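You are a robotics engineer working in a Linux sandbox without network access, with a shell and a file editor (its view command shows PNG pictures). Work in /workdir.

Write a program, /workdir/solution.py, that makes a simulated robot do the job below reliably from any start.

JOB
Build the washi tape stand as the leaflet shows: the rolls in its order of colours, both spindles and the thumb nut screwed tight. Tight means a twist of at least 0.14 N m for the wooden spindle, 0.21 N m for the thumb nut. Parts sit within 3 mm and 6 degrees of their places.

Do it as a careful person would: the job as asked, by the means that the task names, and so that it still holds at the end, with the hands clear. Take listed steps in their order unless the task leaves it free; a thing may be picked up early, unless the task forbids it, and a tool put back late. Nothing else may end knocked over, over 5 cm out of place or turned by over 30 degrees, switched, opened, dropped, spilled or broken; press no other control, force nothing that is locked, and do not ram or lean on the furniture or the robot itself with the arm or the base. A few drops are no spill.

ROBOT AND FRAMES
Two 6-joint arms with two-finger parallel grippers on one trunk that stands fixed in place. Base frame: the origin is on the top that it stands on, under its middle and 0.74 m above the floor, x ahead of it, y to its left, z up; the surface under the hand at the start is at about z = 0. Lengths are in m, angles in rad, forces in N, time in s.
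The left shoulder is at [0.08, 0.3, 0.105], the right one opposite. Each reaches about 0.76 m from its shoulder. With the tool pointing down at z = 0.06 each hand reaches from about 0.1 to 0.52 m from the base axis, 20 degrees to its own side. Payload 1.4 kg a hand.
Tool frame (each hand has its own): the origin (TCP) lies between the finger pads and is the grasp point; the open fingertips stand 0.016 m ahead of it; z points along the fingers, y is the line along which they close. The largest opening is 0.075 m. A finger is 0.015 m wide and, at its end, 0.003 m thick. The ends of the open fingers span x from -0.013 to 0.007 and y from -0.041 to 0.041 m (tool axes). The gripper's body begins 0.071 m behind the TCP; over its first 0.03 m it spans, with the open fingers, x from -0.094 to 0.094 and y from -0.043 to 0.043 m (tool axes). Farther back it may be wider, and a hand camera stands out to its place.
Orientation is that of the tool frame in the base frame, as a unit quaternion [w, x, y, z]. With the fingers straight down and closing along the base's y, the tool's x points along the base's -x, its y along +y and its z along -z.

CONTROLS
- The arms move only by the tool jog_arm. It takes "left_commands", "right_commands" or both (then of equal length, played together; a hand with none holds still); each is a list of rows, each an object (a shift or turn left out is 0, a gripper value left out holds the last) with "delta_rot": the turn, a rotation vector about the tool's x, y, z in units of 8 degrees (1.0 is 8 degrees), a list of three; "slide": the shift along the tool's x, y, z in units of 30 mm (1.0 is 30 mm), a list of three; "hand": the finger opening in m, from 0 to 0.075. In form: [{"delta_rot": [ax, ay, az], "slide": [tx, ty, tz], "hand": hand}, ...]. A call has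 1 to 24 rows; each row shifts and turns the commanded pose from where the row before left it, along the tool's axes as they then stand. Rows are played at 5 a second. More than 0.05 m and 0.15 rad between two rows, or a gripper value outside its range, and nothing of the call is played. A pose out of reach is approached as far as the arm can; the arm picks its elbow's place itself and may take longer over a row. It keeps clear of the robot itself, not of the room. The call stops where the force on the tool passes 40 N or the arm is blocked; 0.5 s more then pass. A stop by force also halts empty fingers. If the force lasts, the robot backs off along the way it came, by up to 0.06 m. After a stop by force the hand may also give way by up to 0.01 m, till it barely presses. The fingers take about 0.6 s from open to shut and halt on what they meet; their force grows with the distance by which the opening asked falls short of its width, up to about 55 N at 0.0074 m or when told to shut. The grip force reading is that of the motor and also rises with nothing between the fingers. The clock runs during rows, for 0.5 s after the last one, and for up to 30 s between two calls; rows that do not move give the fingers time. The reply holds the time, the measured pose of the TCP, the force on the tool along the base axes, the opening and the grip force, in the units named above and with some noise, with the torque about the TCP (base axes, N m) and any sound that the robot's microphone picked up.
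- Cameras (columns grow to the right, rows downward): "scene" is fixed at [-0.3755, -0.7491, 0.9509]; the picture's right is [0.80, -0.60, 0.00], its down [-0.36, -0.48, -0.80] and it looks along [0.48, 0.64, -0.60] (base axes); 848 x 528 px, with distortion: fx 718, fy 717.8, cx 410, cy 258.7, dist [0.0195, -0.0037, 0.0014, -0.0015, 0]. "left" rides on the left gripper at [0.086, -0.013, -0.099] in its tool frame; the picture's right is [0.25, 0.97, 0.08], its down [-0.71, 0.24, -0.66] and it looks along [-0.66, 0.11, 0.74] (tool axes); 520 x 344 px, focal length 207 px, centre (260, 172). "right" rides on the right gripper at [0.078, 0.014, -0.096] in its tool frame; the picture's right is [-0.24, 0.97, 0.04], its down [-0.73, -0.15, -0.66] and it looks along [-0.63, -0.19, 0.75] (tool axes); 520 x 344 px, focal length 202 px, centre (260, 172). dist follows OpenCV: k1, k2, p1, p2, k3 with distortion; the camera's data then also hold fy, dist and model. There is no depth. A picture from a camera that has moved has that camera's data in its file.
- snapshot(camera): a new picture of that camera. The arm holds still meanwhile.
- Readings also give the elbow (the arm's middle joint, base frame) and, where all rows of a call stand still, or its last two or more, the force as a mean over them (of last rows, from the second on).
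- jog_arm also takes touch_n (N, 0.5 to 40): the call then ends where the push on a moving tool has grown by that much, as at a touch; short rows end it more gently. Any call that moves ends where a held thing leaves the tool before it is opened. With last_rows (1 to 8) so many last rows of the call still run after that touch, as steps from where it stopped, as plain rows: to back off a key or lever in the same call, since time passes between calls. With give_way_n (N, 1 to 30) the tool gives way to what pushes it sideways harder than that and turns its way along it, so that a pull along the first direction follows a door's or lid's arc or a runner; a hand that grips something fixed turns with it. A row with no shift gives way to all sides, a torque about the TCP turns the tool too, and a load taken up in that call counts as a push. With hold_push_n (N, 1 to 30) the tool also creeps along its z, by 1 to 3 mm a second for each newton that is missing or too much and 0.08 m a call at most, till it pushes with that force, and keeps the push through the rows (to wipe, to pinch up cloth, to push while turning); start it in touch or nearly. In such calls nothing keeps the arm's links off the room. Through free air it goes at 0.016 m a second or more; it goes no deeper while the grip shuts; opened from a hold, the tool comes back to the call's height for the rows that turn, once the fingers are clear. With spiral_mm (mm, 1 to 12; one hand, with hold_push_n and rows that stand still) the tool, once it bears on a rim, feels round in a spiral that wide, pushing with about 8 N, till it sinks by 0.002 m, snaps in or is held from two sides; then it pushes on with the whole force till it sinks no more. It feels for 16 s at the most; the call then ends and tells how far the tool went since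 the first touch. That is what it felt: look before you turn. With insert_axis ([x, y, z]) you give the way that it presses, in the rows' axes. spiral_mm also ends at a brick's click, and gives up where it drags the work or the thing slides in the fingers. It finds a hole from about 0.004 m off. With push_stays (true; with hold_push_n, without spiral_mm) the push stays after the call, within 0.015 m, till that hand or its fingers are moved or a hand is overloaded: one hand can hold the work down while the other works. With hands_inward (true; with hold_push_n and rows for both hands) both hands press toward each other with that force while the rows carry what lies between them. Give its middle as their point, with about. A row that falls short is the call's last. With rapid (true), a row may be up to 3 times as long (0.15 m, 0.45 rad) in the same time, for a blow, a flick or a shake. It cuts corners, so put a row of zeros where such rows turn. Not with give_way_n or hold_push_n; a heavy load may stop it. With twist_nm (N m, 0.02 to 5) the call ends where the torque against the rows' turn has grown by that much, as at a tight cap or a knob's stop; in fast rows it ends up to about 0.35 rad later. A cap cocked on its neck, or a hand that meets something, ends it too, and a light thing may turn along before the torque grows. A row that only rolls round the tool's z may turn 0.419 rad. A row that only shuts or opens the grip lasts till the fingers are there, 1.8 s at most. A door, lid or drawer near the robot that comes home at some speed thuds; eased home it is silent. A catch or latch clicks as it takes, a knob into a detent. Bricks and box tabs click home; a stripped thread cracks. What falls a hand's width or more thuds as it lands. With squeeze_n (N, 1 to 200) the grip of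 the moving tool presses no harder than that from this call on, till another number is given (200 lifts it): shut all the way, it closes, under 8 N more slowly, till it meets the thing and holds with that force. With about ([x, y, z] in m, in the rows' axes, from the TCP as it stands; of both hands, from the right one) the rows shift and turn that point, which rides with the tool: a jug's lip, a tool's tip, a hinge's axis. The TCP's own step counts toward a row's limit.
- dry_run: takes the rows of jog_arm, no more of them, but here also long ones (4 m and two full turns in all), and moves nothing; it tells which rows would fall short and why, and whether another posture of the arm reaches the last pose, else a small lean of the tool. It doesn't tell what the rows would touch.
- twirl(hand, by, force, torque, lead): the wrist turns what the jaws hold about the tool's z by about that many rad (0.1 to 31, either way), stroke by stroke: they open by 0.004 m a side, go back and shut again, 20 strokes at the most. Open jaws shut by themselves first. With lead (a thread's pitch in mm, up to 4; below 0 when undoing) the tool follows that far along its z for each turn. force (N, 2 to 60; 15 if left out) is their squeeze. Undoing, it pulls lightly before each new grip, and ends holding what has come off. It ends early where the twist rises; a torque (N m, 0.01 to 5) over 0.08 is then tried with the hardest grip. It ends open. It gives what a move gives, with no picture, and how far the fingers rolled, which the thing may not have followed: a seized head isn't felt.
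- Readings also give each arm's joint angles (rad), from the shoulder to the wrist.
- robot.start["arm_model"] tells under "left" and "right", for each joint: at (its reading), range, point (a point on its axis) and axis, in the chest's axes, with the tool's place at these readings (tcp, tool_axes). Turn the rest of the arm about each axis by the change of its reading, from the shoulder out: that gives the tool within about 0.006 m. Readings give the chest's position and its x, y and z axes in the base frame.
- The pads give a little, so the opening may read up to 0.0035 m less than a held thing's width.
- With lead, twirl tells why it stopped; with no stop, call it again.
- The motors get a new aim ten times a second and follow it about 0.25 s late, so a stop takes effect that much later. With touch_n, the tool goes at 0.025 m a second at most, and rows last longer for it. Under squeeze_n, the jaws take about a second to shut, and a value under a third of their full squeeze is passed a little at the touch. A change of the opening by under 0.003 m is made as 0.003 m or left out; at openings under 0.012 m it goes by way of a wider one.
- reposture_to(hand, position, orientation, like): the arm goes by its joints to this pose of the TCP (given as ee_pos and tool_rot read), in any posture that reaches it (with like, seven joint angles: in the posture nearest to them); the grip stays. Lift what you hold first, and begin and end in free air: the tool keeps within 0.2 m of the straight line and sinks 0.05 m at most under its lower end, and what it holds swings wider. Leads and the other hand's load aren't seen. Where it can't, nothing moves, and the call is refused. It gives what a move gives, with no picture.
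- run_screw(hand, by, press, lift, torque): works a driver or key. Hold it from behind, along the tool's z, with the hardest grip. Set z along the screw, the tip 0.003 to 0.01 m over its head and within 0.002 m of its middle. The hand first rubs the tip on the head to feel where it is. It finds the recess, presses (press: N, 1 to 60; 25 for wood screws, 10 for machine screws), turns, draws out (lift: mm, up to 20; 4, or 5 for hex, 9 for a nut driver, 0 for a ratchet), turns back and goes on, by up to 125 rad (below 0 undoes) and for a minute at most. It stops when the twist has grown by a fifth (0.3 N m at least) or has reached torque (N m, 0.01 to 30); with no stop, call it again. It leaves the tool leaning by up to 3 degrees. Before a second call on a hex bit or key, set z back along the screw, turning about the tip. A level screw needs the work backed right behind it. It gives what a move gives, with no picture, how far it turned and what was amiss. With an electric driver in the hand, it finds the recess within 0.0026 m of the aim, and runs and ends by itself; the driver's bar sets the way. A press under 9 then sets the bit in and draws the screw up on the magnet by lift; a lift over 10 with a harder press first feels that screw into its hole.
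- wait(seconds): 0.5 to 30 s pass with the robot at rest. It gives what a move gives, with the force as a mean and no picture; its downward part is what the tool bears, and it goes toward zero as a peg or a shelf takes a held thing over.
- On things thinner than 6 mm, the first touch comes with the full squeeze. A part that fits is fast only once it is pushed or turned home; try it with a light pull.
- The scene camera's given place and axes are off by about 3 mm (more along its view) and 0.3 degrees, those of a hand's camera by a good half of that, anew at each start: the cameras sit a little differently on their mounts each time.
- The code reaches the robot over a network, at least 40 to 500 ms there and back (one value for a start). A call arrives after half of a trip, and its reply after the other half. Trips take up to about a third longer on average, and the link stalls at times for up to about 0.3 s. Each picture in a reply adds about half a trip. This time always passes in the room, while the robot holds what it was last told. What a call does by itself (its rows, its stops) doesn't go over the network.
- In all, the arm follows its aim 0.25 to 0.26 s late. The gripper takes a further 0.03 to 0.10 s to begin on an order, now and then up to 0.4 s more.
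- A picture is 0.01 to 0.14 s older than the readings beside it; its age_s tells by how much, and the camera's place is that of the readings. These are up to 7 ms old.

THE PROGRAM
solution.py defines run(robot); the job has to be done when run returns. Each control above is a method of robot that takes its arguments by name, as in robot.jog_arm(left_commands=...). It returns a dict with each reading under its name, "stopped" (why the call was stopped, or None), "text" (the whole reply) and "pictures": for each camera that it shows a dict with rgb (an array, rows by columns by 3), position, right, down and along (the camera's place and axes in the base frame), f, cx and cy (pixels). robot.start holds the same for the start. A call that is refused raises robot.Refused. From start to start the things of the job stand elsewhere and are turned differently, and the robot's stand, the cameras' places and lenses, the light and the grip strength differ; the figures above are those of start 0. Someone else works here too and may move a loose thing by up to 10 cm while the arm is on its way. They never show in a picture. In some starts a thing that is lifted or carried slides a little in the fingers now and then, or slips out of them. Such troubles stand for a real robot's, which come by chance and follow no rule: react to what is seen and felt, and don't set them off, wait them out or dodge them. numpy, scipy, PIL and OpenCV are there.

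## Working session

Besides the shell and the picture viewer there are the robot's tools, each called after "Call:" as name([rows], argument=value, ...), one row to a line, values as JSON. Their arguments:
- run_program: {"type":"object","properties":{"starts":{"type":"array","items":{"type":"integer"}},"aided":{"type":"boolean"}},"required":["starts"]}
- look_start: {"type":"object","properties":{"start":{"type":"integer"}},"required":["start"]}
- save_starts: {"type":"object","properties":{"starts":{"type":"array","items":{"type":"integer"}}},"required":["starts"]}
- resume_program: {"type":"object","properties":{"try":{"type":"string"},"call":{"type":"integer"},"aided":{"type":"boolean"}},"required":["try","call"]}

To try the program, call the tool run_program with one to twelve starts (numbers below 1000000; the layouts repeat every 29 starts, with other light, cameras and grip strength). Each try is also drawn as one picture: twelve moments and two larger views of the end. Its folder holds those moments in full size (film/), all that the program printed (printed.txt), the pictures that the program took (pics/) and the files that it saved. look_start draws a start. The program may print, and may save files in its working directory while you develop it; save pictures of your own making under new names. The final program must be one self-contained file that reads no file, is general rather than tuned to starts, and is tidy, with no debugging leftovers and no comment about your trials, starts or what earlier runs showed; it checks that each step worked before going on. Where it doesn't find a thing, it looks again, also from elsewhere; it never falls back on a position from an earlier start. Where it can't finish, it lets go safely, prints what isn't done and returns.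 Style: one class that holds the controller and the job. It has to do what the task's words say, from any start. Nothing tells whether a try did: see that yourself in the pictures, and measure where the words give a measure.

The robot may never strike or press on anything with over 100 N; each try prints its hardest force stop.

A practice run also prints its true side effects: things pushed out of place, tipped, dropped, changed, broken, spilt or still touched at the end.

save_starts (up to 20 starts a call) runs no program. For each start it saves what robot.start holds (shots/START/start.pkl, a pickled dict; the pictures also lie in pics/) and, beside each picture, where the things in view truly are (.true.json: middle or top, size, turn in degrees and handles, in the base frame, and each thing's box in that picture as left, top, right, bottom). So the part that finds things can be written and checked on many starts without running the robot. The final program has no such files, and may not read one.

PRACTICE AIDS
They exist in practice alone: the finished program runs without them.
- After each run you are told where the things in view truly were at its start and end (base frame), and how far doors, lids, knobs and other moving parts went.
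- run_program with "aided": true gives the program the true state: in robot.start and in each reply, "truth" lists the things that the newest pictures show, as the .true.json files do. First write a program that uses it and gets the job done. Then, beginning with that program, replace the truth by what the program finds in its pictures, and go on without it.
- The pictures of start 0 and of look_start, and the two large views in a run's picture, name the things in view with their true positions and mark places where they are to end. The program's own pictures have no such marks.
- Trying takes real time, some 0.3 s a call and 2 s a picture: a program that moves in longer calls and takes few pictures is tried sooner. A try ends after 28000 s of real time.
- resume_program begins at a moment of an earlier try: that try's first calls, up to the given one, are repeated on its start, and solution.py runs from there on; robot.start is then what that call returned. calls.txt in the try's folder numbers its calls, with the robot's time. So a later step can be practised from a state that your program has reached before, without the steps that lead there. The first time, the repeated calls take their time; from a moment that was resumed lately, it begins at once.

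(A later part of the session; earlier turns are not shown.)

View /workdir/tmp/m1.jpg

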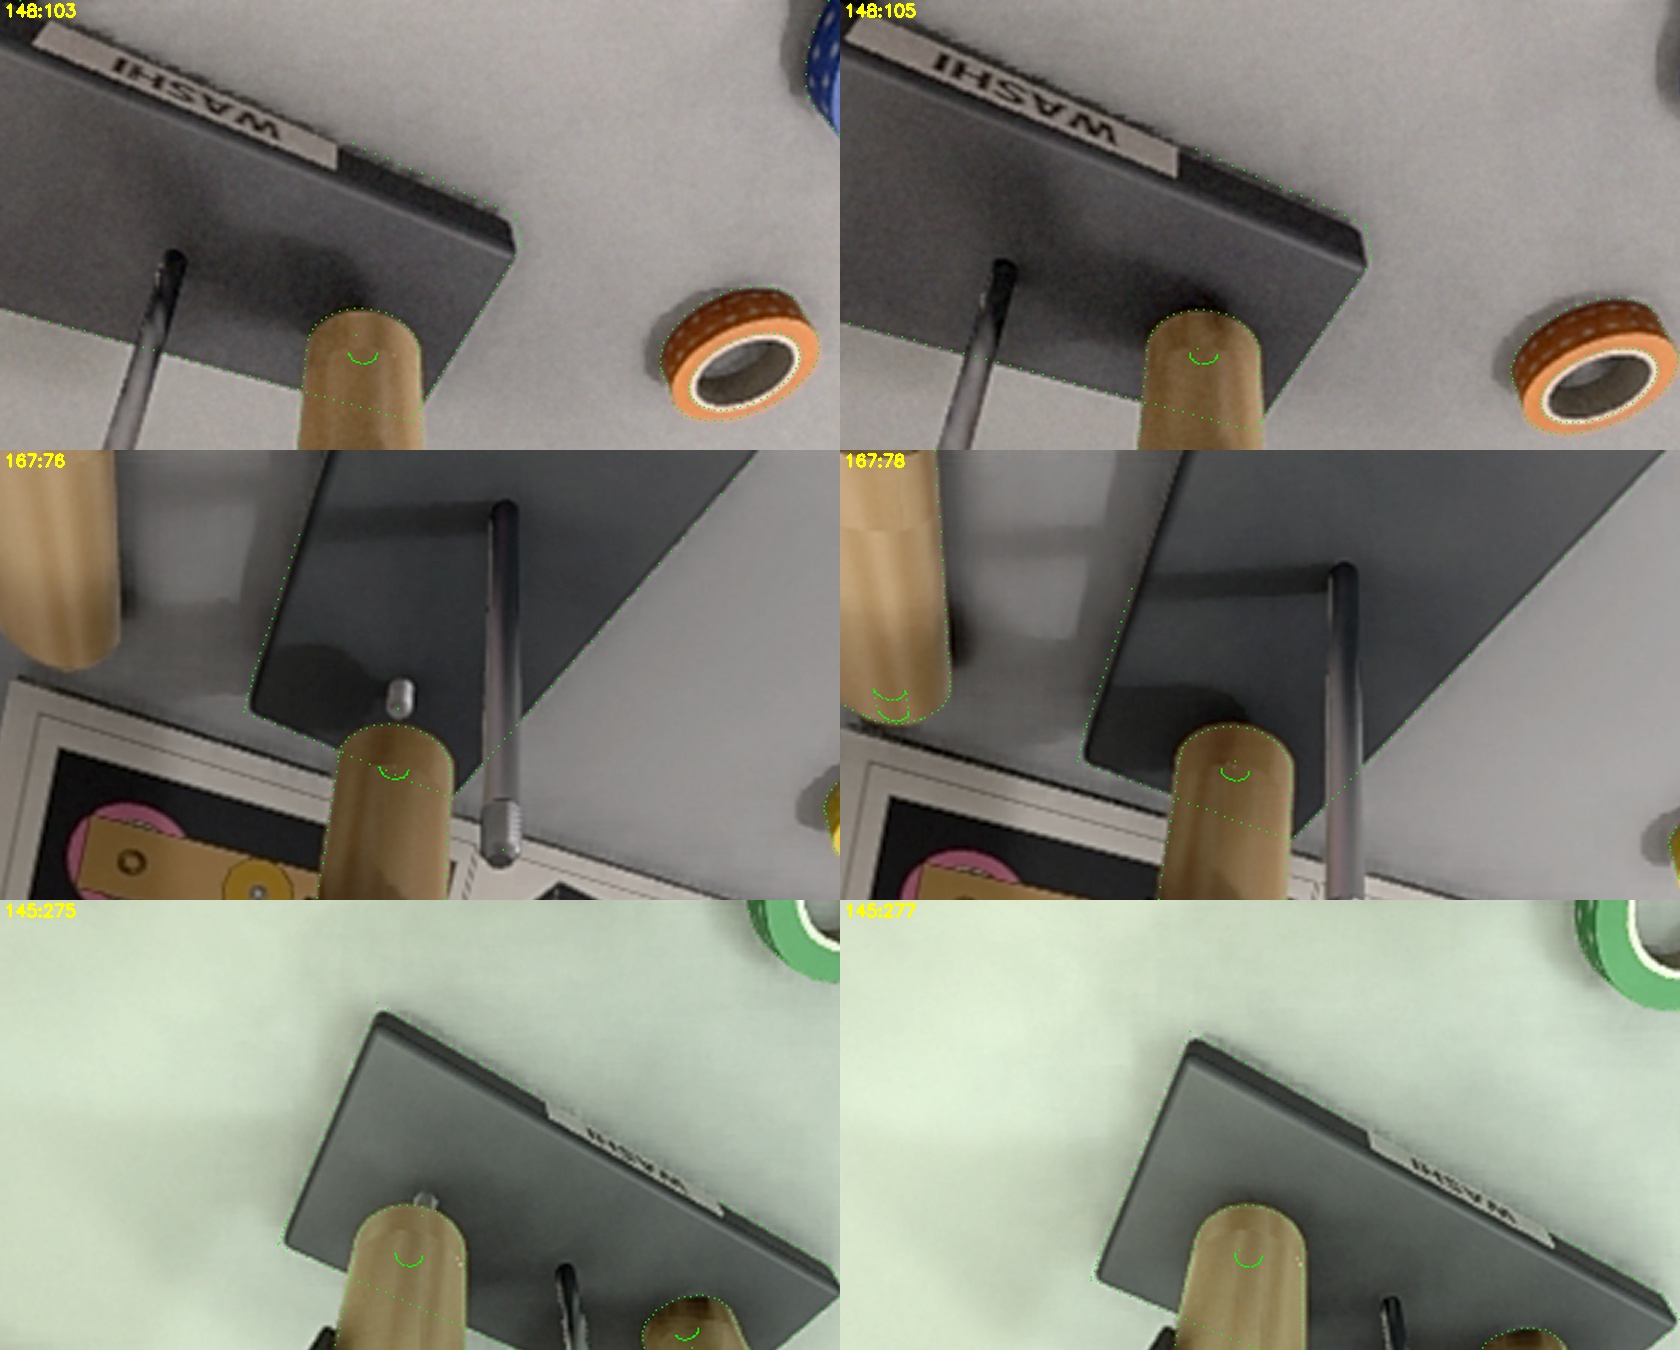

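```bash
cd /workdir && ls && wc -l src/*.py && cat src/a_head.py src/b_ctrl.py
```

```text
__pycache__
build.py
c1.py
c2.py
c3.py
c4.py
c5.py
core.py
d1.py
d2.py
d3.py
d4.py
dev.py
e1.py
e2.py
e3.py
e4.py
ed.py
f1.py
f2.py
final.py
full.py
g1.py
g10.py
g11.py
g12.py
g13.py
g14.py
g15.py
g2.py
g3.py
g4.py
g5.py
g6.py
g7.py
g8.py
g9.py
jl.py
lib0.py
lu.py
mktruth.py
mont.py
mv.py
o.sh
ov.py
par.sh
pics
plot.py
rp.py
runs
sh.py
shots
solution.py
src
start0
tmp
tr.py
v1.py
v2.py
v3.py
v4.py
v5.py
v6.py
vis0.py
  316 src/a_head.py
  299 src/b_ctrl.py
  254 src/c_see.py
  133 src/d_find.py
  191 src/e_move.py
  140 src/f_survey.py
  113 src/g_carry.py
  283 src/h_mount.py
 1729 total
"""Builds the washi tape stand of the leaflet.

The parts are found by fitting their outlines to the pictures. One Kalman filter holds the parts' poses together with
the errors of the arms' readings and of the cameras' mounts, so that every picture also calibrates the robot.
All poses are in the table frame: the base frame, shifted so that the table top is z = 0.
"""
from contextlib import contextmanager, suppress
from types import SimpleNamespace as Record

import cv2
import numpy as np
from scipy.spatial.transform import Rotation

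# The kit, in metres.
PLATE_HALF = (0.080, 0.035)
PLATE_TOP = 0.018
LABEL_HALF = 0.030
ROD_TOP = 0.1015
STUD_TOP = 0.027
STUD_OFFSET = 0.048
SPINDLE_RADIUS = 0.014
SPINDLE_SHOULDER = 0.064
SPINDLE_LENGTH = 0.073
TUBE_RADIUS = 0.007
TUBE_LENGTH = 0.0645
ROLL_RADIUS = 0.022
ROLL_HEIGHT = 0.015
CORE_RADIUS = 0.0165
BAR_HALF = (0.065, 0.014)
BAR_HEIGHT = 0.010
NUT_RADIUS = 0.0136
NUT_HEIGHT = 0.014
THREAD_PITCH = 0.0008
THREAD_LENGTH = 0.006
SPINDLE_TWIST = 0.14
NUT_TWIST = 0.21

# The leaflet's rolls from the bottom up, as (left, right) for someone who faces the label on the base.
ROLL_LAYERS = (("red", "teal"), ("orange", "blue"), ("yellow", "purple"), ("green", "pink"))
# The height over which a hand is clear of all that may stand on the table.
ABOVE_ALL = ROD_TOP + 0.015
# Hues in degrees, in a picture that is balanced so that the table is grey.
HUES = {"red": 5, "orange": 26, "yellow": 52, "green": 124, "teal": 182, "blue": 227, "purple": 273, "pink": 338,
        "wood": 35, "brass": 43}

# The part of the table that is mapped, and how near the leaflets behind the kit are taken to stand until they are seen.
CELL = 0.004
TABLE = np.mgrid[-0.04:0.68:CELL, -0.36:0.68:CELL, 0:1][..., 0].transpose(1, 2, 0)
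NEAREST_WALL = 0.41
CLUTTER_HEIGHT = 0.04

GAMMA = 1.6
# The shares of a part's outline that have to lie on edges for it to count as seen, and below which it counts as missed.
MATCH, MISMATCH = 0.6, 0.45

UP = np.array([0.0, 0.0, 1.0])
TOOL_DOWN = np.diag([-1.0, 1.0, -1.0])
FINGERTIP = 0.016
FULL_OPENING = 0.075
# The point between the pads, in the tool frame, that is put on a part's axis.
PINCH = np.array([-0.001, 0.0, 0.009])
# For each kind of part: its width in the jaws, how high up it is pinched, and how hard (N).
GRIPS = {"spindle": Record(width=0.028, height=0.050, squeeze=40), "tube": Record(width=0.014, height=0.040, squeeze=40),
         "roll": Record(width=0.044, height=0.0100, squeeze=20), "bar": Record(width=0.028, height=0.0085, squeeze=40),
         "nut": Record(width=0.0275, height=0.0100, squeeze=40)}
# The angles between the tool and a part's axis that a grasp may have, and the turns about that axis.
TILTS = np.radians([way * tilt for tilt in (0, 7, 14, 21, 28, 35, 45, 52, 60, 70, 80, 90, 100, 115) for way in (1, -1)][1:])
TURN_STEP = np.pi / 12
# By how much each joint trails its aim through friction, and the play of the first joint (rad).
JOINT_LAG = np.array([0.004, 0.008, 0.01, 0.009, 0.007, 0.007])
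SHOULDER_PLAY = 0.002
# With its elbow bent by less than this (rad), an arm cannot make fine moves.
LEAST_BEND = 0.55
# About how far the robot keeps its hands from its own body.
BODY_MARGIN = 0.02

# An arm's share of the filter state, and the spread of each entry before anything has been seen.
OFFSET, STAND, MOUNT, FLEX, SLACK = slice(0, 6), slice(6, 12), slice(12, 18), slice(18, 24), slice(24, 30)
ARM_SPREAD = np.array([0.02, 0.02, 0.03, 0.05, 0.05, 0.08] + [0.01] * 3 + [0.015] * 3 + [0.002] * 3 + [0.004] * 3
                      + [1e-6, 0.001, 0.002, 0.006, 0.006, 0.008] + [0.001, 0.0007, 0.0007, 0.0015, 0.0015, 0.0015])
SCENE_SPREAD = np.array([0.004, 0.004, 0.008, 0.006, 0.006, 0.006])


def spin(vector):
    """The rotation matrix of a rotation vector."""
    return Rotation.from_rotvec(np.array(vector, float)).as_matrix()


def rotation_vector(matrix):
    return Rotation.from_matrix(matrix).as_rotvec()


def about(axis, angle):
    """Rotation matrices about the x, y or z axis, for one angle or an array of them."""
    k = "xyz".index(axis)
    i, j = (k + 1) % 3, (k + 2) % 3
    matrix = np.zeros(np.shape(angle) + (3, 3))
    matrix[..., k, k] = 1
    matrix[..., i, i] = matrix[..., j, j] = np.cos(angle)
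    matrix[..., j, i] = np.sin(angle)
    matrix[..., i, j] = -np.sin(angle)
    return matrix


def length(vectors):
    return np.sqrt(np.einsum("...i,...i", vectors, vectors))


def unit(vectors):
    return vectors / (length(vectors)[..., None] + 1e-12)


def wrap(angle):
    return (angle + np.pi) % (2 * np.pi) - np.pi


def heading(vector):
    return np.arctan2(vector[..., 1], vector[..., 0])


def twists(origin, axes, point):
    """How `point` shifts and turns as a frame at `origin` shifts along and turns about its `axes` (6 x 6)."""
    return np.block([[axes, np.cross(axes.T, point - origin).T], [np.zeros((3, 3)), axes]])


def sweep(profile, half=(0.0, 0.0), at=0.0, marked=()):
    """Edge samples of the surface that a (radius, height) profile sweeps round an upright axis or a rectangle.

    A row holds the point, its stretch of the edge, the normals of the two faces that meet there, and the way in which
    it gets darker across the edge. That last is set only at the `marked` corners of the profile, which show even
    where they are no part of the silhouette.
    """
    centres, angles = [], []
    corners = np.array([[1, 1], [-1, 1], [-1, -1], [1, -1], [1, 1]]) * half
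    for k in range(4):
        for angle in np.linspace(0, np.pi / 2, 3 if half[0] else 12, endpoint=False):
            centres.append(corners[k])
            angles.append(k * np.pi / 2 + angle)
        for share in np.linspace(0, 1, int(length(corners[k + 1] - corners[k]) / 0.003), endpoint=False):
            centres.append(corners[k] + share * (corners[k + 1] - corners[k]))
            angles.append((k + 1) * np.pi / 2)
    centres = np.c_[centres, np.zeros(len(angles))] + [at, 0, 0]
    radial = np.c_[np.cos(angles), np.sin(angles), np.zeros(len(angles))]
    profile = np.array(profile, float)
    slopes = unit(np.diff(profile, axis=0))
    rings = [centres + r * radial + z * UP for r, z in profile]
    faces = [dz * radial - dr * UP for dr, dz in slopes]
    rows = []
    for i in range(1, len(profile) - 1):
        stretch = (np.roll(rings[i], -1, 0) - np.roll(rings[i], 1, 0)) / 2
        wall = faces[i] if abs(slopes[i, 1]) > abs(slopes[i - 1, 1]) else faces[i - 1]
        rows.append(np.stack([rings[i], stretch, faces[i - 1], faces[i], unit(wall * [1, 1, 0]) * (i in marked)], 1))
    for i, face in enumerate(faces):
        count = int(np.ceil((profile[i + 1, 1] - profile[i, 1]) / 0.003)) if slopes[i, 1] > 0.1 else 0
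        sides = unit(face + np.roll(face, 1, 0)), unit(face + np.roll(face, -1, 0))
        for k in range(count):
            stretch = (rings[i + 1] - rings[i]) / count
            rows.append(np.stack([rings[i] + (k + 0.5) * stretch, stretch, *sides, 0 * face], 1))
    return np.concatenate(rows)


def hole(radius, height, at=0.0):
    """The rim of a hole in a top face."""
    return sweep([(radius + 0.001, height), (radius, height), (0, height - 0.0001)], at=at, marked=[1])


def border(radius, height):
    """The circle in a top face at which a part's colour ends. It is marked twice over, and counts as silhouette."""
    return hole(radius, height) * np.c_[[1, 1, 1, 1, 2]]


def solid(low, high, radius, half=(0.0, 0.0), at=(0.0, 0.0), bore=-1.0):
    """An upright cylinder, ring or box."""
    return Record(low=low, high=high, radius=radius, half=np.array(half), at=np.array(at), bore=bore)


def distance_to(solids, points):
    """The signed distance from points to the nearest of some solids."""
    nearest = np.full(points.shape[:-1], np.inf)
    for body in solids:
        beyond = np.abs(points[..., :2] - body.at) - body.half
        out = length(np.maximum(beyond, 0)) + np.minimum(np.maximum(beyond[..., 0], beyond[..., 1]), 0)
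        side = np.maximum(out - body.radius, body.bore - out)
        end = np.maximum(body.low - points[..., 2], points[..., 2] - body.high)
        inside = np.minimum(np.maximum(side, end), 0)
        nearest = np.minimum(nearest, np.hypot(np.maximum(side, 0), np.maximum(end, 0)) + inside)
    return nearest


def shape(edges, solids):
    edges = np.concatenate(edges)
    height = max(body.high for body in solids)
    middle = UP * (edges[:, 0, 2].min() + edges[:, 0, 2].max()) / 2
    size = max(length(edges[:, 0] - middle).max(), height - middle[2])
    return Record(edges=edges, solids=solids, height=height, middle=middle, size=size)


def drum(radius, top, bottom=0.0, half=(0.0, 0.0), marked=(2,)):
    return sweep([(radius - 0.001, bottom), (radius, bottom), (radius, top), (radius - 0.001, top)], half, marked=marked)


def plate():
    """The edges of the base, without those that the pale label on one of its sides may blur."""
    edges = drum(0, PLATE_TOP - 0.0003, 0.0033, np.subtract(PLATE_HALF, 0.0003), marked=())
    return edges[(np.abs(edges[:, 0, 0]) > LABEL_HALF + 0.002) | (edges[:, 0, 2] > 0.01)]


# Each part has its origin in the middle of its underside, as it sits in the finished stand.
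SHAPES = {
    "base": shape([plate()],
                  [solid(0.003, PLATE_TOP, 0, PLATE_HALF), solid(0, ROD_TOP, 0.003),
                   solid(0, STUD_TOP, 0.003, at=(STUD_OFFSET, 0)), solid(0, STUD_TOP, 0.003, at=(-STUD_OFFSET, 0))]),
    "spindle": shape([sweep([(0.0035, 0.001), (0.0035, 0), (SPINDLE_RADIUS, 0), (SPINDLE_RADIUS, 0.060),
                             (0.011, SPINDLE_SHOULDER), (0.0035, SPINDLE_SHOULDER), (0.0035, 0.0715),
                             (0.002, SPINDLE_LENGTH), (0, SPINDLE_LENGTH)], marked=[1])],
                     [solid(0, 0.060, SPINDLE_RADIUS), solid(0, SPINDLE_SHOULDER, 0.011),
                      solid(0, SPINDLE_LENGTH, 0.0035)]),
    "tube": shape([drum(TUBE_RADIUS, TUBE_LENGTH), hole(0.003, TUBE_LENGTH)], [solid(0, TUBE_LENGTH, TUBE_RADIUS)]),
    "roll": shape([drum(ROLL_RADIUS, ROLL_HEIGHT, marked=()), border(CORE_RADIUS, ROLL_HEIGHT)],
                  [solid(0, ROLL_HEIGHT, ROLL_RADIUS, bore=0.015)]),
    "bar": shape([drum(0, BAR_HEIGHT, half=BAR_HALF), hole(0.003, BAR_HEIGHT),
                  hole(0.0043, BAR_HEIGHT, STUD_OFFSET), hole(0.0043, BAR_HEIGHT, -STUD_OFFSET)],
                 [solid(0, BAR_HEIGHT, 0, BAR_HALF)]),
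    "nut": shape([drum(NUT_RADIUS, NUT_HEIGHT, 0.004), hole(0.0029, NUT_HEIGHT)], [solid(0, NUT_HEIGHT, NUT_RADIUS)]),
}


def seat(x, z, entry, play, clear=0.0, twist=0.0):
    """A part's place in the base's frame.

    The part goes on over a top at the height `entry`, for which it has to be lined up to within `play`. Below `clear`
    nothing can catch it any more. If it is screwed on, it is tight at `twist`.
    """
    return Record(x=x, z=z, entry=entry, play=play, clear=clear, twist=twist)


def finger_section(z):
    """A finger's thickness and how far it flares toward the tool's -x, at a place along the tool's z."""
    thickness = np.interp(z, [-0.045, -0.0075, FINGERTIP], [0.0255, 0.008, 0.003])
    flare = np.interp(z, [-0.055, -0.04, -0.02, 0, FINGERTIP], [0.09, 0.055, 0.03, 0.014, 0.005])
    return thickness, flare


def inside_gripper(points, gap, margin):
    """Whether points in the tool frame lie in the fingers or in the gripper's body."""
    x, y, z = points[..., 0], np.abs(points[..., 1]), points[..., 2]
    thickness, flare = finger_section(z)
    finger = (z < FINGERTIP + margin) & (y > gap / 2 - margin) & (y < gap / 2 + thickness + margin)
    body = (z < -0.057 + margin) & (y < 0.045 + margin)
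    return (finger | body) & (x < 0.007 + margin) & (x > -flare - margin)


def gripper_hull(gap, side):
    """Balls that cover a gripper with its camera and wrist, as rows of (x, y, z, radius) in the tool frame."""
    balls = [(-0.044, 0, z, 0.05) for z in (-0.12, -0.16, -0.2)]
    balls += [(0.084 + u, -0.014 * side + y, -0.104 + u, 0.02) for u in (-0.03, -0.01, 0.01) for y in (-0.012, 0.012)]
    balls += [(x, y, -0.064, 0.009) for x in np.linspace(-0.088, 0.004, 9) for y in np.linspace(-0.039, 0.039, 8)]
    for z in (FINGERTIP, 0.008, 0, -0.009, -0.018, -0.027, -0.036, -0.045, -0.054):
        thickness, flare = min(0.003 + 0.37 * (FINGERTIP - z), 0.026), 0.005 + 1.22 * (FINGERTIP - z)
        across = gap / 2 + np.linspace(0, thickness, 2 + (thickness > 0.012))
        balls += [(x, y, z, 0.04 * (FINGERTIP - z)) for x in np.linspace(-flare, 0.006, int(flare / 0.009) + 2)
                  for y in np.r_[across, -across]]
    return np.array(balls)


def project(view, points):
    """The pixels (column, row) at which a view shows points."""
    local = (points - view.p) @ view.R
    flat = local[..., :2] / np.maximum(local[..., 2:], 1e-3)
    if view.dist is not None:
        k1, k2, p1, p2, k3 = view.dist
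        x, y = flat[..., 0], flat[..., 1]
        r2 = np.minimum(x * x + y * y, 2.0)
        gain = 1 + r2 * (k1 + r2 * (k2 + r2 * k3))
        flat = np.stack([x * gain + 2 * p1 * x * y + p2 * (r2 + 2 * x * x),
                         y * gain + p1 * (r2 + 2 * y * y) + 2 * p2 * x * y], -1)
    return flat * view.focal + view.centre


def cast(view, pixels, height):
    """Where the rays through pixels meet a level plane."""
    flat = (pixels - view.centre) / view.focal
    for _ in range(1 if view.dist is None else 3):
        rays = np.concatenate([flat, np.ones_like(flat[..., :1])], -1) @ view.R.T
        flat = flat + (pixels - project(view, view.p + rays)) / view.focal
    return view.p + rays * (height - view.p[2]) / np.minimum(rays[..., 2:], -0.02)


def pixel_motion(view, points, origin):
    """How the pixels of points move as their body shifts, and turns about `origin` (n x 2 x 6)."""
    local = (points - view.p) @ view.R
    depth = np.maximum(local[:, 2], 1e-3)[:, None, None]
    shift = (view.R.T[:2] - local[:, :2, None] / depth * view.R.T[2]) * view.focal[:, None] / depth
    return np.concatenate([shift, np.cross((points - origin)[:, None], shift)], -1)


def in_frame(view, pixels, margin=3):
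    return ((pixels > margin) & (pixels < np.array(view.image.shape[1::-1]) - 1 - margin)).all(-1)


def sample(image, pixels):
    """An image's values at a two-dimensional array of pixels."""
    return cv2.remap(image, np.clip(pixels, -9, 9999).astype(np.float32), None, cv2.INTER_LINEAR,
                     borderMode=cv2.BORDER_REPLICATE)
< truncated lines 379-416 >
...       self.errors = np.zeros(self.scene_slot.stop)
        self.covariance = np.zeros((self.parts[-1].slot.stop,) * 2)
        self._doubt_calibration()
        self.table_colour = {}
        self.fixtures = [solid(0, 0.07, 0.055), solid(0, 0.115, 0.038), solid(0, 0.2, 0.037, at=(-0.02, 0)),
                         solid(0, 0.6, 0.05, at=(-0.07, 0))]
        for arm in self.arms.values():
            self.fixtures += [solid(0, 0.14, 0.04, at=arm.origin[:2]), solid(0, 0.012, 0, (0.04, 0.108), arm.origin[:2])]
        self.floor = ABOVE_ALL
        self.wall = np.full(TABLE.shape[1], NEAREST_WALL)
        self.bare = np.zeros(TABLE.shape[:2], bool)
        self.random = np.random.default_rng(0)
        self._read(robot.start)
        self.cameras = {name: self._describe_camera(arm) for name, arm in self.arms.items()}

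    def _make_arm(self, name, index):
        """An arm's geometry, taken from the robot's model, and its changing state."""
        model = self.robot.start["arm_model"][name]
        joints = [0, 1, 3, 4, 5, 6]
        chest = np.array(self.robot.start["chest position"])
        q, points = np.array(model["at"])[joints], np.array(model["point"])[joints] + chest
        side = 1 if name == "left" else -1
        links = np.diff(points, axis=0) @ about("z", -side * q[0])
        pitch = q[1] + q[2] + q[3]
        arm = Record(name=name, side=side, limits=np.array(model["range"])[joints],
                     origin=np.array([*points[0, :2], points[1, 2]]), shoulder=links[0, 0], upper=length(links[1]),
                     fore=length(links[2]), crook=q[1] + q[2] - np.arctan2(links[2, 0], links[2, 2]),
                     wrist=links[3] @ [np.sin(pitch), 0, np.cos(pitch)], tool=np.zeros(3),
                     slot=slice(index * len(ARM_SPREAD), (index + 1) * len(ARM_SPREAD)),
                     q=q, aim=None, moves=np.zeros(6), lag=JOINT_LAG, play=0.0, gap=FULL_OPENING, twist=0.0, held=None)
        wrist, axes = self._forward(arm, q)[:2]
        arm.tool = (model["tcp"] + chest - wrist) @ axes
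        return arm

    def _make_part(self, name, kind, colour, place):
        """A part's pose (p, R) is given in the frame of its carrier: an arm, the base, or None for the table."""
        first = self.scene_slot.stop + 6 * len(self.parts)
        part = Record(name=name, kind=kind, colour=colour, shape=SHAPES[kind], slot=slice(first, first + 6),
                      seat=place, p=None, R=np.eye(3), carrier=None, misses=0)
        self.parts.append(part)
        return part

    # ---------------------------------------------------------------- kinematics

    @staticmethod
    def _forward(arm, q):
        """The tool's pose as the robot reads it, and each joint's point and axis, for joint angles q."""
        turret = about("z", -arm.side * q[..., 0])
        points = [arm.origin + 0 * turret[..., 0], arm.origin + arm.shoulder * turret[..., 0]]
        pitch = q[..., 1] + q[..., 2] + q[..., 3]
        for link, angle in ((arm.upper, q[..., 1]), (arm.fore, q[..., 1] + q[..., 2] - arm.crook), (arm.wrist, pitch)):
            points.append(points[-1] + link * (turret @ about("y", angle))[..., 2])
        pitched = turret @ about("y", pitch - np.pi)
        leaned = pitched @ about("x", arm.side * (q[..., 4] - np.pi / 2))
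        R = leaned @ about("z", arm.side * q[..., 5]) @ TOOL_DOWN
        axes = [-arm.side * turret[..., 2], *[turret[..., 1]] * 3, arm.side * pitched[..., 0], arm.side * leaned[..., 2]]
        return points[-1] + R @ arm.tool, R, np.stack(points + points[-1:], -2), np.stack(axes, -2)

    @staticmethod
    def _inverse(arm, p, R):
        """The joint angles for a tool pose as the robot reads it. Out of reach, the elbow is beyond its range."""
        wrist = p - R @ arm.tool - arm.origin
        azimuth = heading(wrist)
        local = about("z", -azimuth) @ R @ TOOL_DOWN
        pitch = np.pi + np.arctan2(local[..., 0, 2], local[..., 2, 2])
        lean = np.arcsin(np.clip(-local[..., 1, 2], -1, 1))
        roll = np.arctan2(local[..., 1, 0], local[..., 1, 1])
        out = length(wrist[..., :2]) - arm.shoulder - arm.wrist * np.sin(pitch)
        up = wrist[..., 2] - arm.wrist * np.cos(pitch)
        bend = np.arccos(np.clip((out ** 2 + up ** 2 - arm.upper ** 2 - arm.fore ** 2) / (2 * arm.upper * arm.fore),
                                 -1, 1))
        shoulder = np.arctan2(out, up) - np.arctan2(arm.fore * np.sin(bend), arm.upper + arm.fore * np.cos(bend))
        elbow = np.where(bend > 0.05, bend + arm.crook, -1.0)
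        return np.stack([-arm.side * azimuth, shoulder, elbow, pitch - shoulder - elbow,
                         np.pi / 2 + arm.side * lean, arm.side * roll], -1)

    @staticmethod
    def _leeway(arm, q):
        """How far joint angles are from the nearest end of a range; negative beyond it."""
        return np.minimum(q - arm.limits[:, 0], arm.limits[:, 1] - q).min(-1)

    def _gravity_load(self, arm, q):
        """Roughly the torque with which the arm's own weight bends each joint."""
        p, R, points, axes = self._forward(arm, q)
        links = (points[..., 1:4, :] + points[..., 2:5, :]) / 2
        centres = np.concatenate([links, points[..., 5:, :], (p + R @ [-0.045, 0, -0.09])[..., None, :]], -2)
        weights = 9.81 * np.triu(np.tile([1.5, 1.0, 0.5, 0.4, 0.7], (6, 1)), -1)
        levers = weights @ centres - weights.sum(1)[:, None] * points
        return axes[..., 1] * levers[..., 0] - axes[..., 0] * levers[..., 1]

    def _joint_errors(self, arm, q):
        errors = self.errors[arm.slot]
        return errors[OFFSET] + errors[SLACK] + errors[FLEX] * self._gravity_load(arm, q) + np.eye(6)[0] * arm.play

    def _true_arm(self, arm, q):
        """Like _forward, but where the arm truly is when its joints read q."""
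        p, R, points, axes = self._forward(arm, q + self._joint_errors(arm, q))
        stand = self.errors[arm.slot][STAND]
        turn = spin(stand[3:])
        shift = arm.origin + stand[:3] - turn @ arm.origin
        return p @ turn.T + shift, turn @ R, points @ turn.T + shift, axes @ turn.T

    def _tool(self, arm):
        return self._true_arm(arm, arm.q)[:2]

    def _joints_for(self, arm, p, R):
        """What the joints have to read for the tool to be truly at a pose."""
        stand = self.errors[arm.slot][STAND]
        turn = spin(stand[3:])
        q = self._inverse(arm, (p - arm.origin - stand[:3]) @ turn + arm.origin, turn.T @ R)
        return q - self._joint_errors(arm, q - self._joint_errors(arm, q))

    # ---------------------------------------------------------------- the filter

    def _doubt_calibration(self):
        spread = np.concatenate([ARM_SPREAD, ARM_SPREAD, SCENE_SPREAD])
        self._set_doubt(slice(0, len(spread)), np.diag(spread ** 2))

    def _set_doubt(self, slot, covariance):
        self.covariance[slot] = 0
        self.covariance[:, slot] = 0
        self.covariance[slot, slot] = covariance

    def _add_doubt(self, part, spread):
        self.covariance[part.slot, part.slot] += np.diag(np.square(spread))

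    def _is_arm(self, carrier):
        return carrier is self.left or carrier is self.right

    def _frame(self, carrier):
        """The pose of an arm's tool, of a part, or of the table (None)."""
        if carrier is None:
            return np.zeros(3), np.eye(3)
        if self._is_arm(carrier):
            return self._tool(carrier)
        p, R = self._frame(carrier.carrier)
        return p + R @ carrier.p, R @ carrier.R

    def _frame_motion(self, carrier, point):
        """How a point that is fixed in a carrier's frame shifts and turns with the filter's state."""
        if carrier is None:
            return np.zeros((6, len(self.covariance)))
        if not self._is_arm(carrier):
            motion = self._frame_motion(carrier.carrier, point)
            motion[:, carrier.slot] = twists(self._frame(carrier)[0], self._frame(carrier.carrier)[1], point)
            return motion
        points, axes = self._true_arm(carrier, carrier.q)[2:]
        joints = np.vstack([np.cross(axes, point - points).T, axes.T])
        motion = self._frame_motion(None, point)
        own = motion[:, carrier.slot]
        own[:, OFFSET] = own[:, SLACK] = joints
        own[:, FLEX] = joints * self._gravity_load(carrier, carrier.q)
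        own[:, STAND] = twists(carrier.origin, np.eye(3), point)
        return motion

    def _relative_motion(self, view, part, point):
        """How a point of a part (or of the table) moves against a view's camera with the filter's state."""
        motion = self._frame_motion(part, point) - self._frame_motion(view.arm, point)
        own = motion[:, view.arm.slot][:, MOUNT] if view.arm else motion[:, self.scene_slot]
        own -= twists(view.p, view.R, point)
        return motion

    def _place_camera(self, view):
        error = self.errors[view.arm.slot][MOUNT] if view.arm else self.errors[self.scene_slot]
        p, R = self._frame(view.arm)
        view.p = p + R @ (view.mount_p + view.mount_R @ error[:3])
        view.R = R @ view.mount_R @ spin(error[3:])

    def _learn(self, motion, information, pull):
        """The Kalman update for a measurement of `motion @ state`, given in information form."""
        cross = self.covariance @ motion.T
        gain = cross @ np.linalg.inv(np.eye(len(motion)) + information @ motion @ cross)
        change = gain @ pull
        self.covariance -= gain @ information @ cross.T
        self.covariance = (self.covariance + self.covariance.T) / 2
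        self.errors += change[:len(self.errors)]
        for part in self._known_parts():
            part.p = part.p + change[part.slot][:3]
            part.R = spin(change[part.slot][3:]) @ part.R

    def _loosen(self, arm, travel):
        """The slack in the joints is forgotten as the arm moves on."""
        slot = slice(arm.slot.start + SLACK.start, arm.slot.stop)
        kept = np.exp(-travel / 0.05)
        self.errors[slot] *= kept
        self.covariance[slot] *= kept
        self.covariance[:, slot] *= kept
        self.covariance[slot, slot] += np.diag((1 - kept ** 2) * ARM_SPREAD[SLACK] ** 2)

    def _known_parts(self):
        return [part for part in self.parts if part.p is not None and (part.carrier is not self.base or self.base.p is not None)]

    def _hand_over(self, part, carrier):
        """Let a part ride with another carrier from now on, at the place where it is."""
        p, R = self._frame(part)
        origin, axes = self._frame(carrier)
        change = np.eye(len(self.covariance))
        change[part.slot] = twists(p, axes, p).T @ (self._frame_motion(part, p) - self._frame_motion(carrier, p))
        self.covariance = change @ self.covariance @ change.T
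        part.p, part.R, part.carrier = (p - origin) @ axes, axes.T @ R, carrier

    @staticmethod
    def _resting_doubt(kind, R, shift, turn):
        """The covariance of a part that rests on the table; a round part's turn about its own axis is left out."""
        round_upright = kind not in ("base", "bar") and abs(R[2, 2]) > 0.7
        return np.diag(np.square([shift, shift, 0.0002, 0.002, 0.002, 0.002 if round_upright else turn]))

    def _rest(self, part, p, R, shift=0.02, turn=0.1):
        """Take a part to rest on the table near a pose."""
        part.p, part.R, part.carrier = p, R, None
        self._set_doubt(part.slot, self._resting_doubt(part.kind, R, shift, turn))

    def _seat(self, part, height):
        """Take a part to be on the axis of its seat, at about a height."""
        part.p, part.R, part.carrier = np.array([part.seat.x, 0, height]), np.eye(3), self.base
        self._set_doubt(part.slot, np.diag(np.square([part.seat.play, part.seat.play, 0.001, 0.005, 0.005, 0.005])))

    # ---------------------------------------------------------------- the controls

    def _read(self, reply):
        for name, arm in self.arms.items():
            w, x, y, z = reply[f"{name}_tool_rot"]
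            q = self._inverse(arm, np.array(reply[f"{name}_ee_pos"]), Rotation.from_quat([x, y, z, w]).as_matrix())
            self._loosen(arm, np.abs(q - arm.q).max())
            arm.play = np.clip(arm.play + arm.q[0] - q[0], -SHOULDER_PLAY, SHOULDER_PLAY)
            arm.q, arm.gap = q, reply[f"{name}_finger_gap"]
            arm.twist = reply[f"{name}_moment"][2]
            arm.force = np.array(reply[f"{name}_wrist_force"]) #D
        return reply

    def _jog(self, arm, rows, **options):
        """Play rows on one arm, and tell whether it shied from the robot's body. A stop raises a RuntimeError."""
        shied = False
        for first in range(0, len(rows), 24):
            reply = self._read(self.robot.jog_arm(**{f"{arm.name}_commands": rows[first:first + 24]}, **options))
            if reply["stopped"]:
                arm.aim, arm.moves = None, np.zeros(6)
                raise RuntimeError(f"the {arm.name} arm was stopped: {reply['stopped']}")
            shied |= "would meet" in reply["text"]
        return shied

    def _rows(self, arm, postures):
        p, R = self._forward(arm, np.array(postures))[:2]
        return [{"slide": ((p[k + 1] - p[k]) @ R[k] / 0.03).tolist(),
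                 "delta_rot": (rotation_vector(R[k].T @ R[k + 1]) / np.radians(8)).tolist()} for k in range(len(p) - 1)]

    def _follow(self, arm, path, opening=None, pace=0.045, free=True, **options):
        """Go through joint angles, aiming beyond each by as much as the joints' friction will hold them back.

        The rows are steps from the last aim, which is kept track of. Moves through `free` air refine it and the friction.
        """
        last = arm.q
        aims = [arm.q if arm.aim is None else arm.aim]
        for q in path:
            sense = np.sign(q - last) * (np.abs(q - last) > 0.0008)
            aim = np.clip(q + sense * arm.lag, *arm.limits.T)
            p, R = self._forward(arm, np.linspace(aims[-1], aim, 9))[:2]
            turn = length(rotation_vector(R[1:] @ R[:-1].transpose(0, 2, 1))).max()
            count = int(8 * max(length(np.diff(p, axis=0)).max() / pace, turn / (0.3 if options.get('rapid') else 0.14))) + 1
            aims.extend(np.linspace(aims[-1], aim, count + 1)[1:])
            last = q
        rows = self._rows(arm, aims)
        if opening is not None:
            rows[0]["hand"] = float(opening)
        if self._jog(arm, rows, **options) and length(np.subtract(*self._forward(arm, np.array([arm.q, last]))[0])) > 0.005:
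            arm.aim, arm.moves = None, np.zeros(6)
            raise RuntimeError(f"the {arm.name} arm would meet the robot's body")
        arm.aim = aims[-1]
        if free:
            miss = np.clip(arm.q - last, -0.03, 0.03) * np.abs(sense)
            arm.moves += np.abs(sense)
            arm.aim = arm.aim + miss * np.maximum(1 / (arm.moves + 0.5), 0.2)
            arm.lag = np.clip(arm.lag - 0.06 * sense * miss * (arm.moves > 2), 0.4 * JOINT_LAG, 2 * JOINT_LAG)
```

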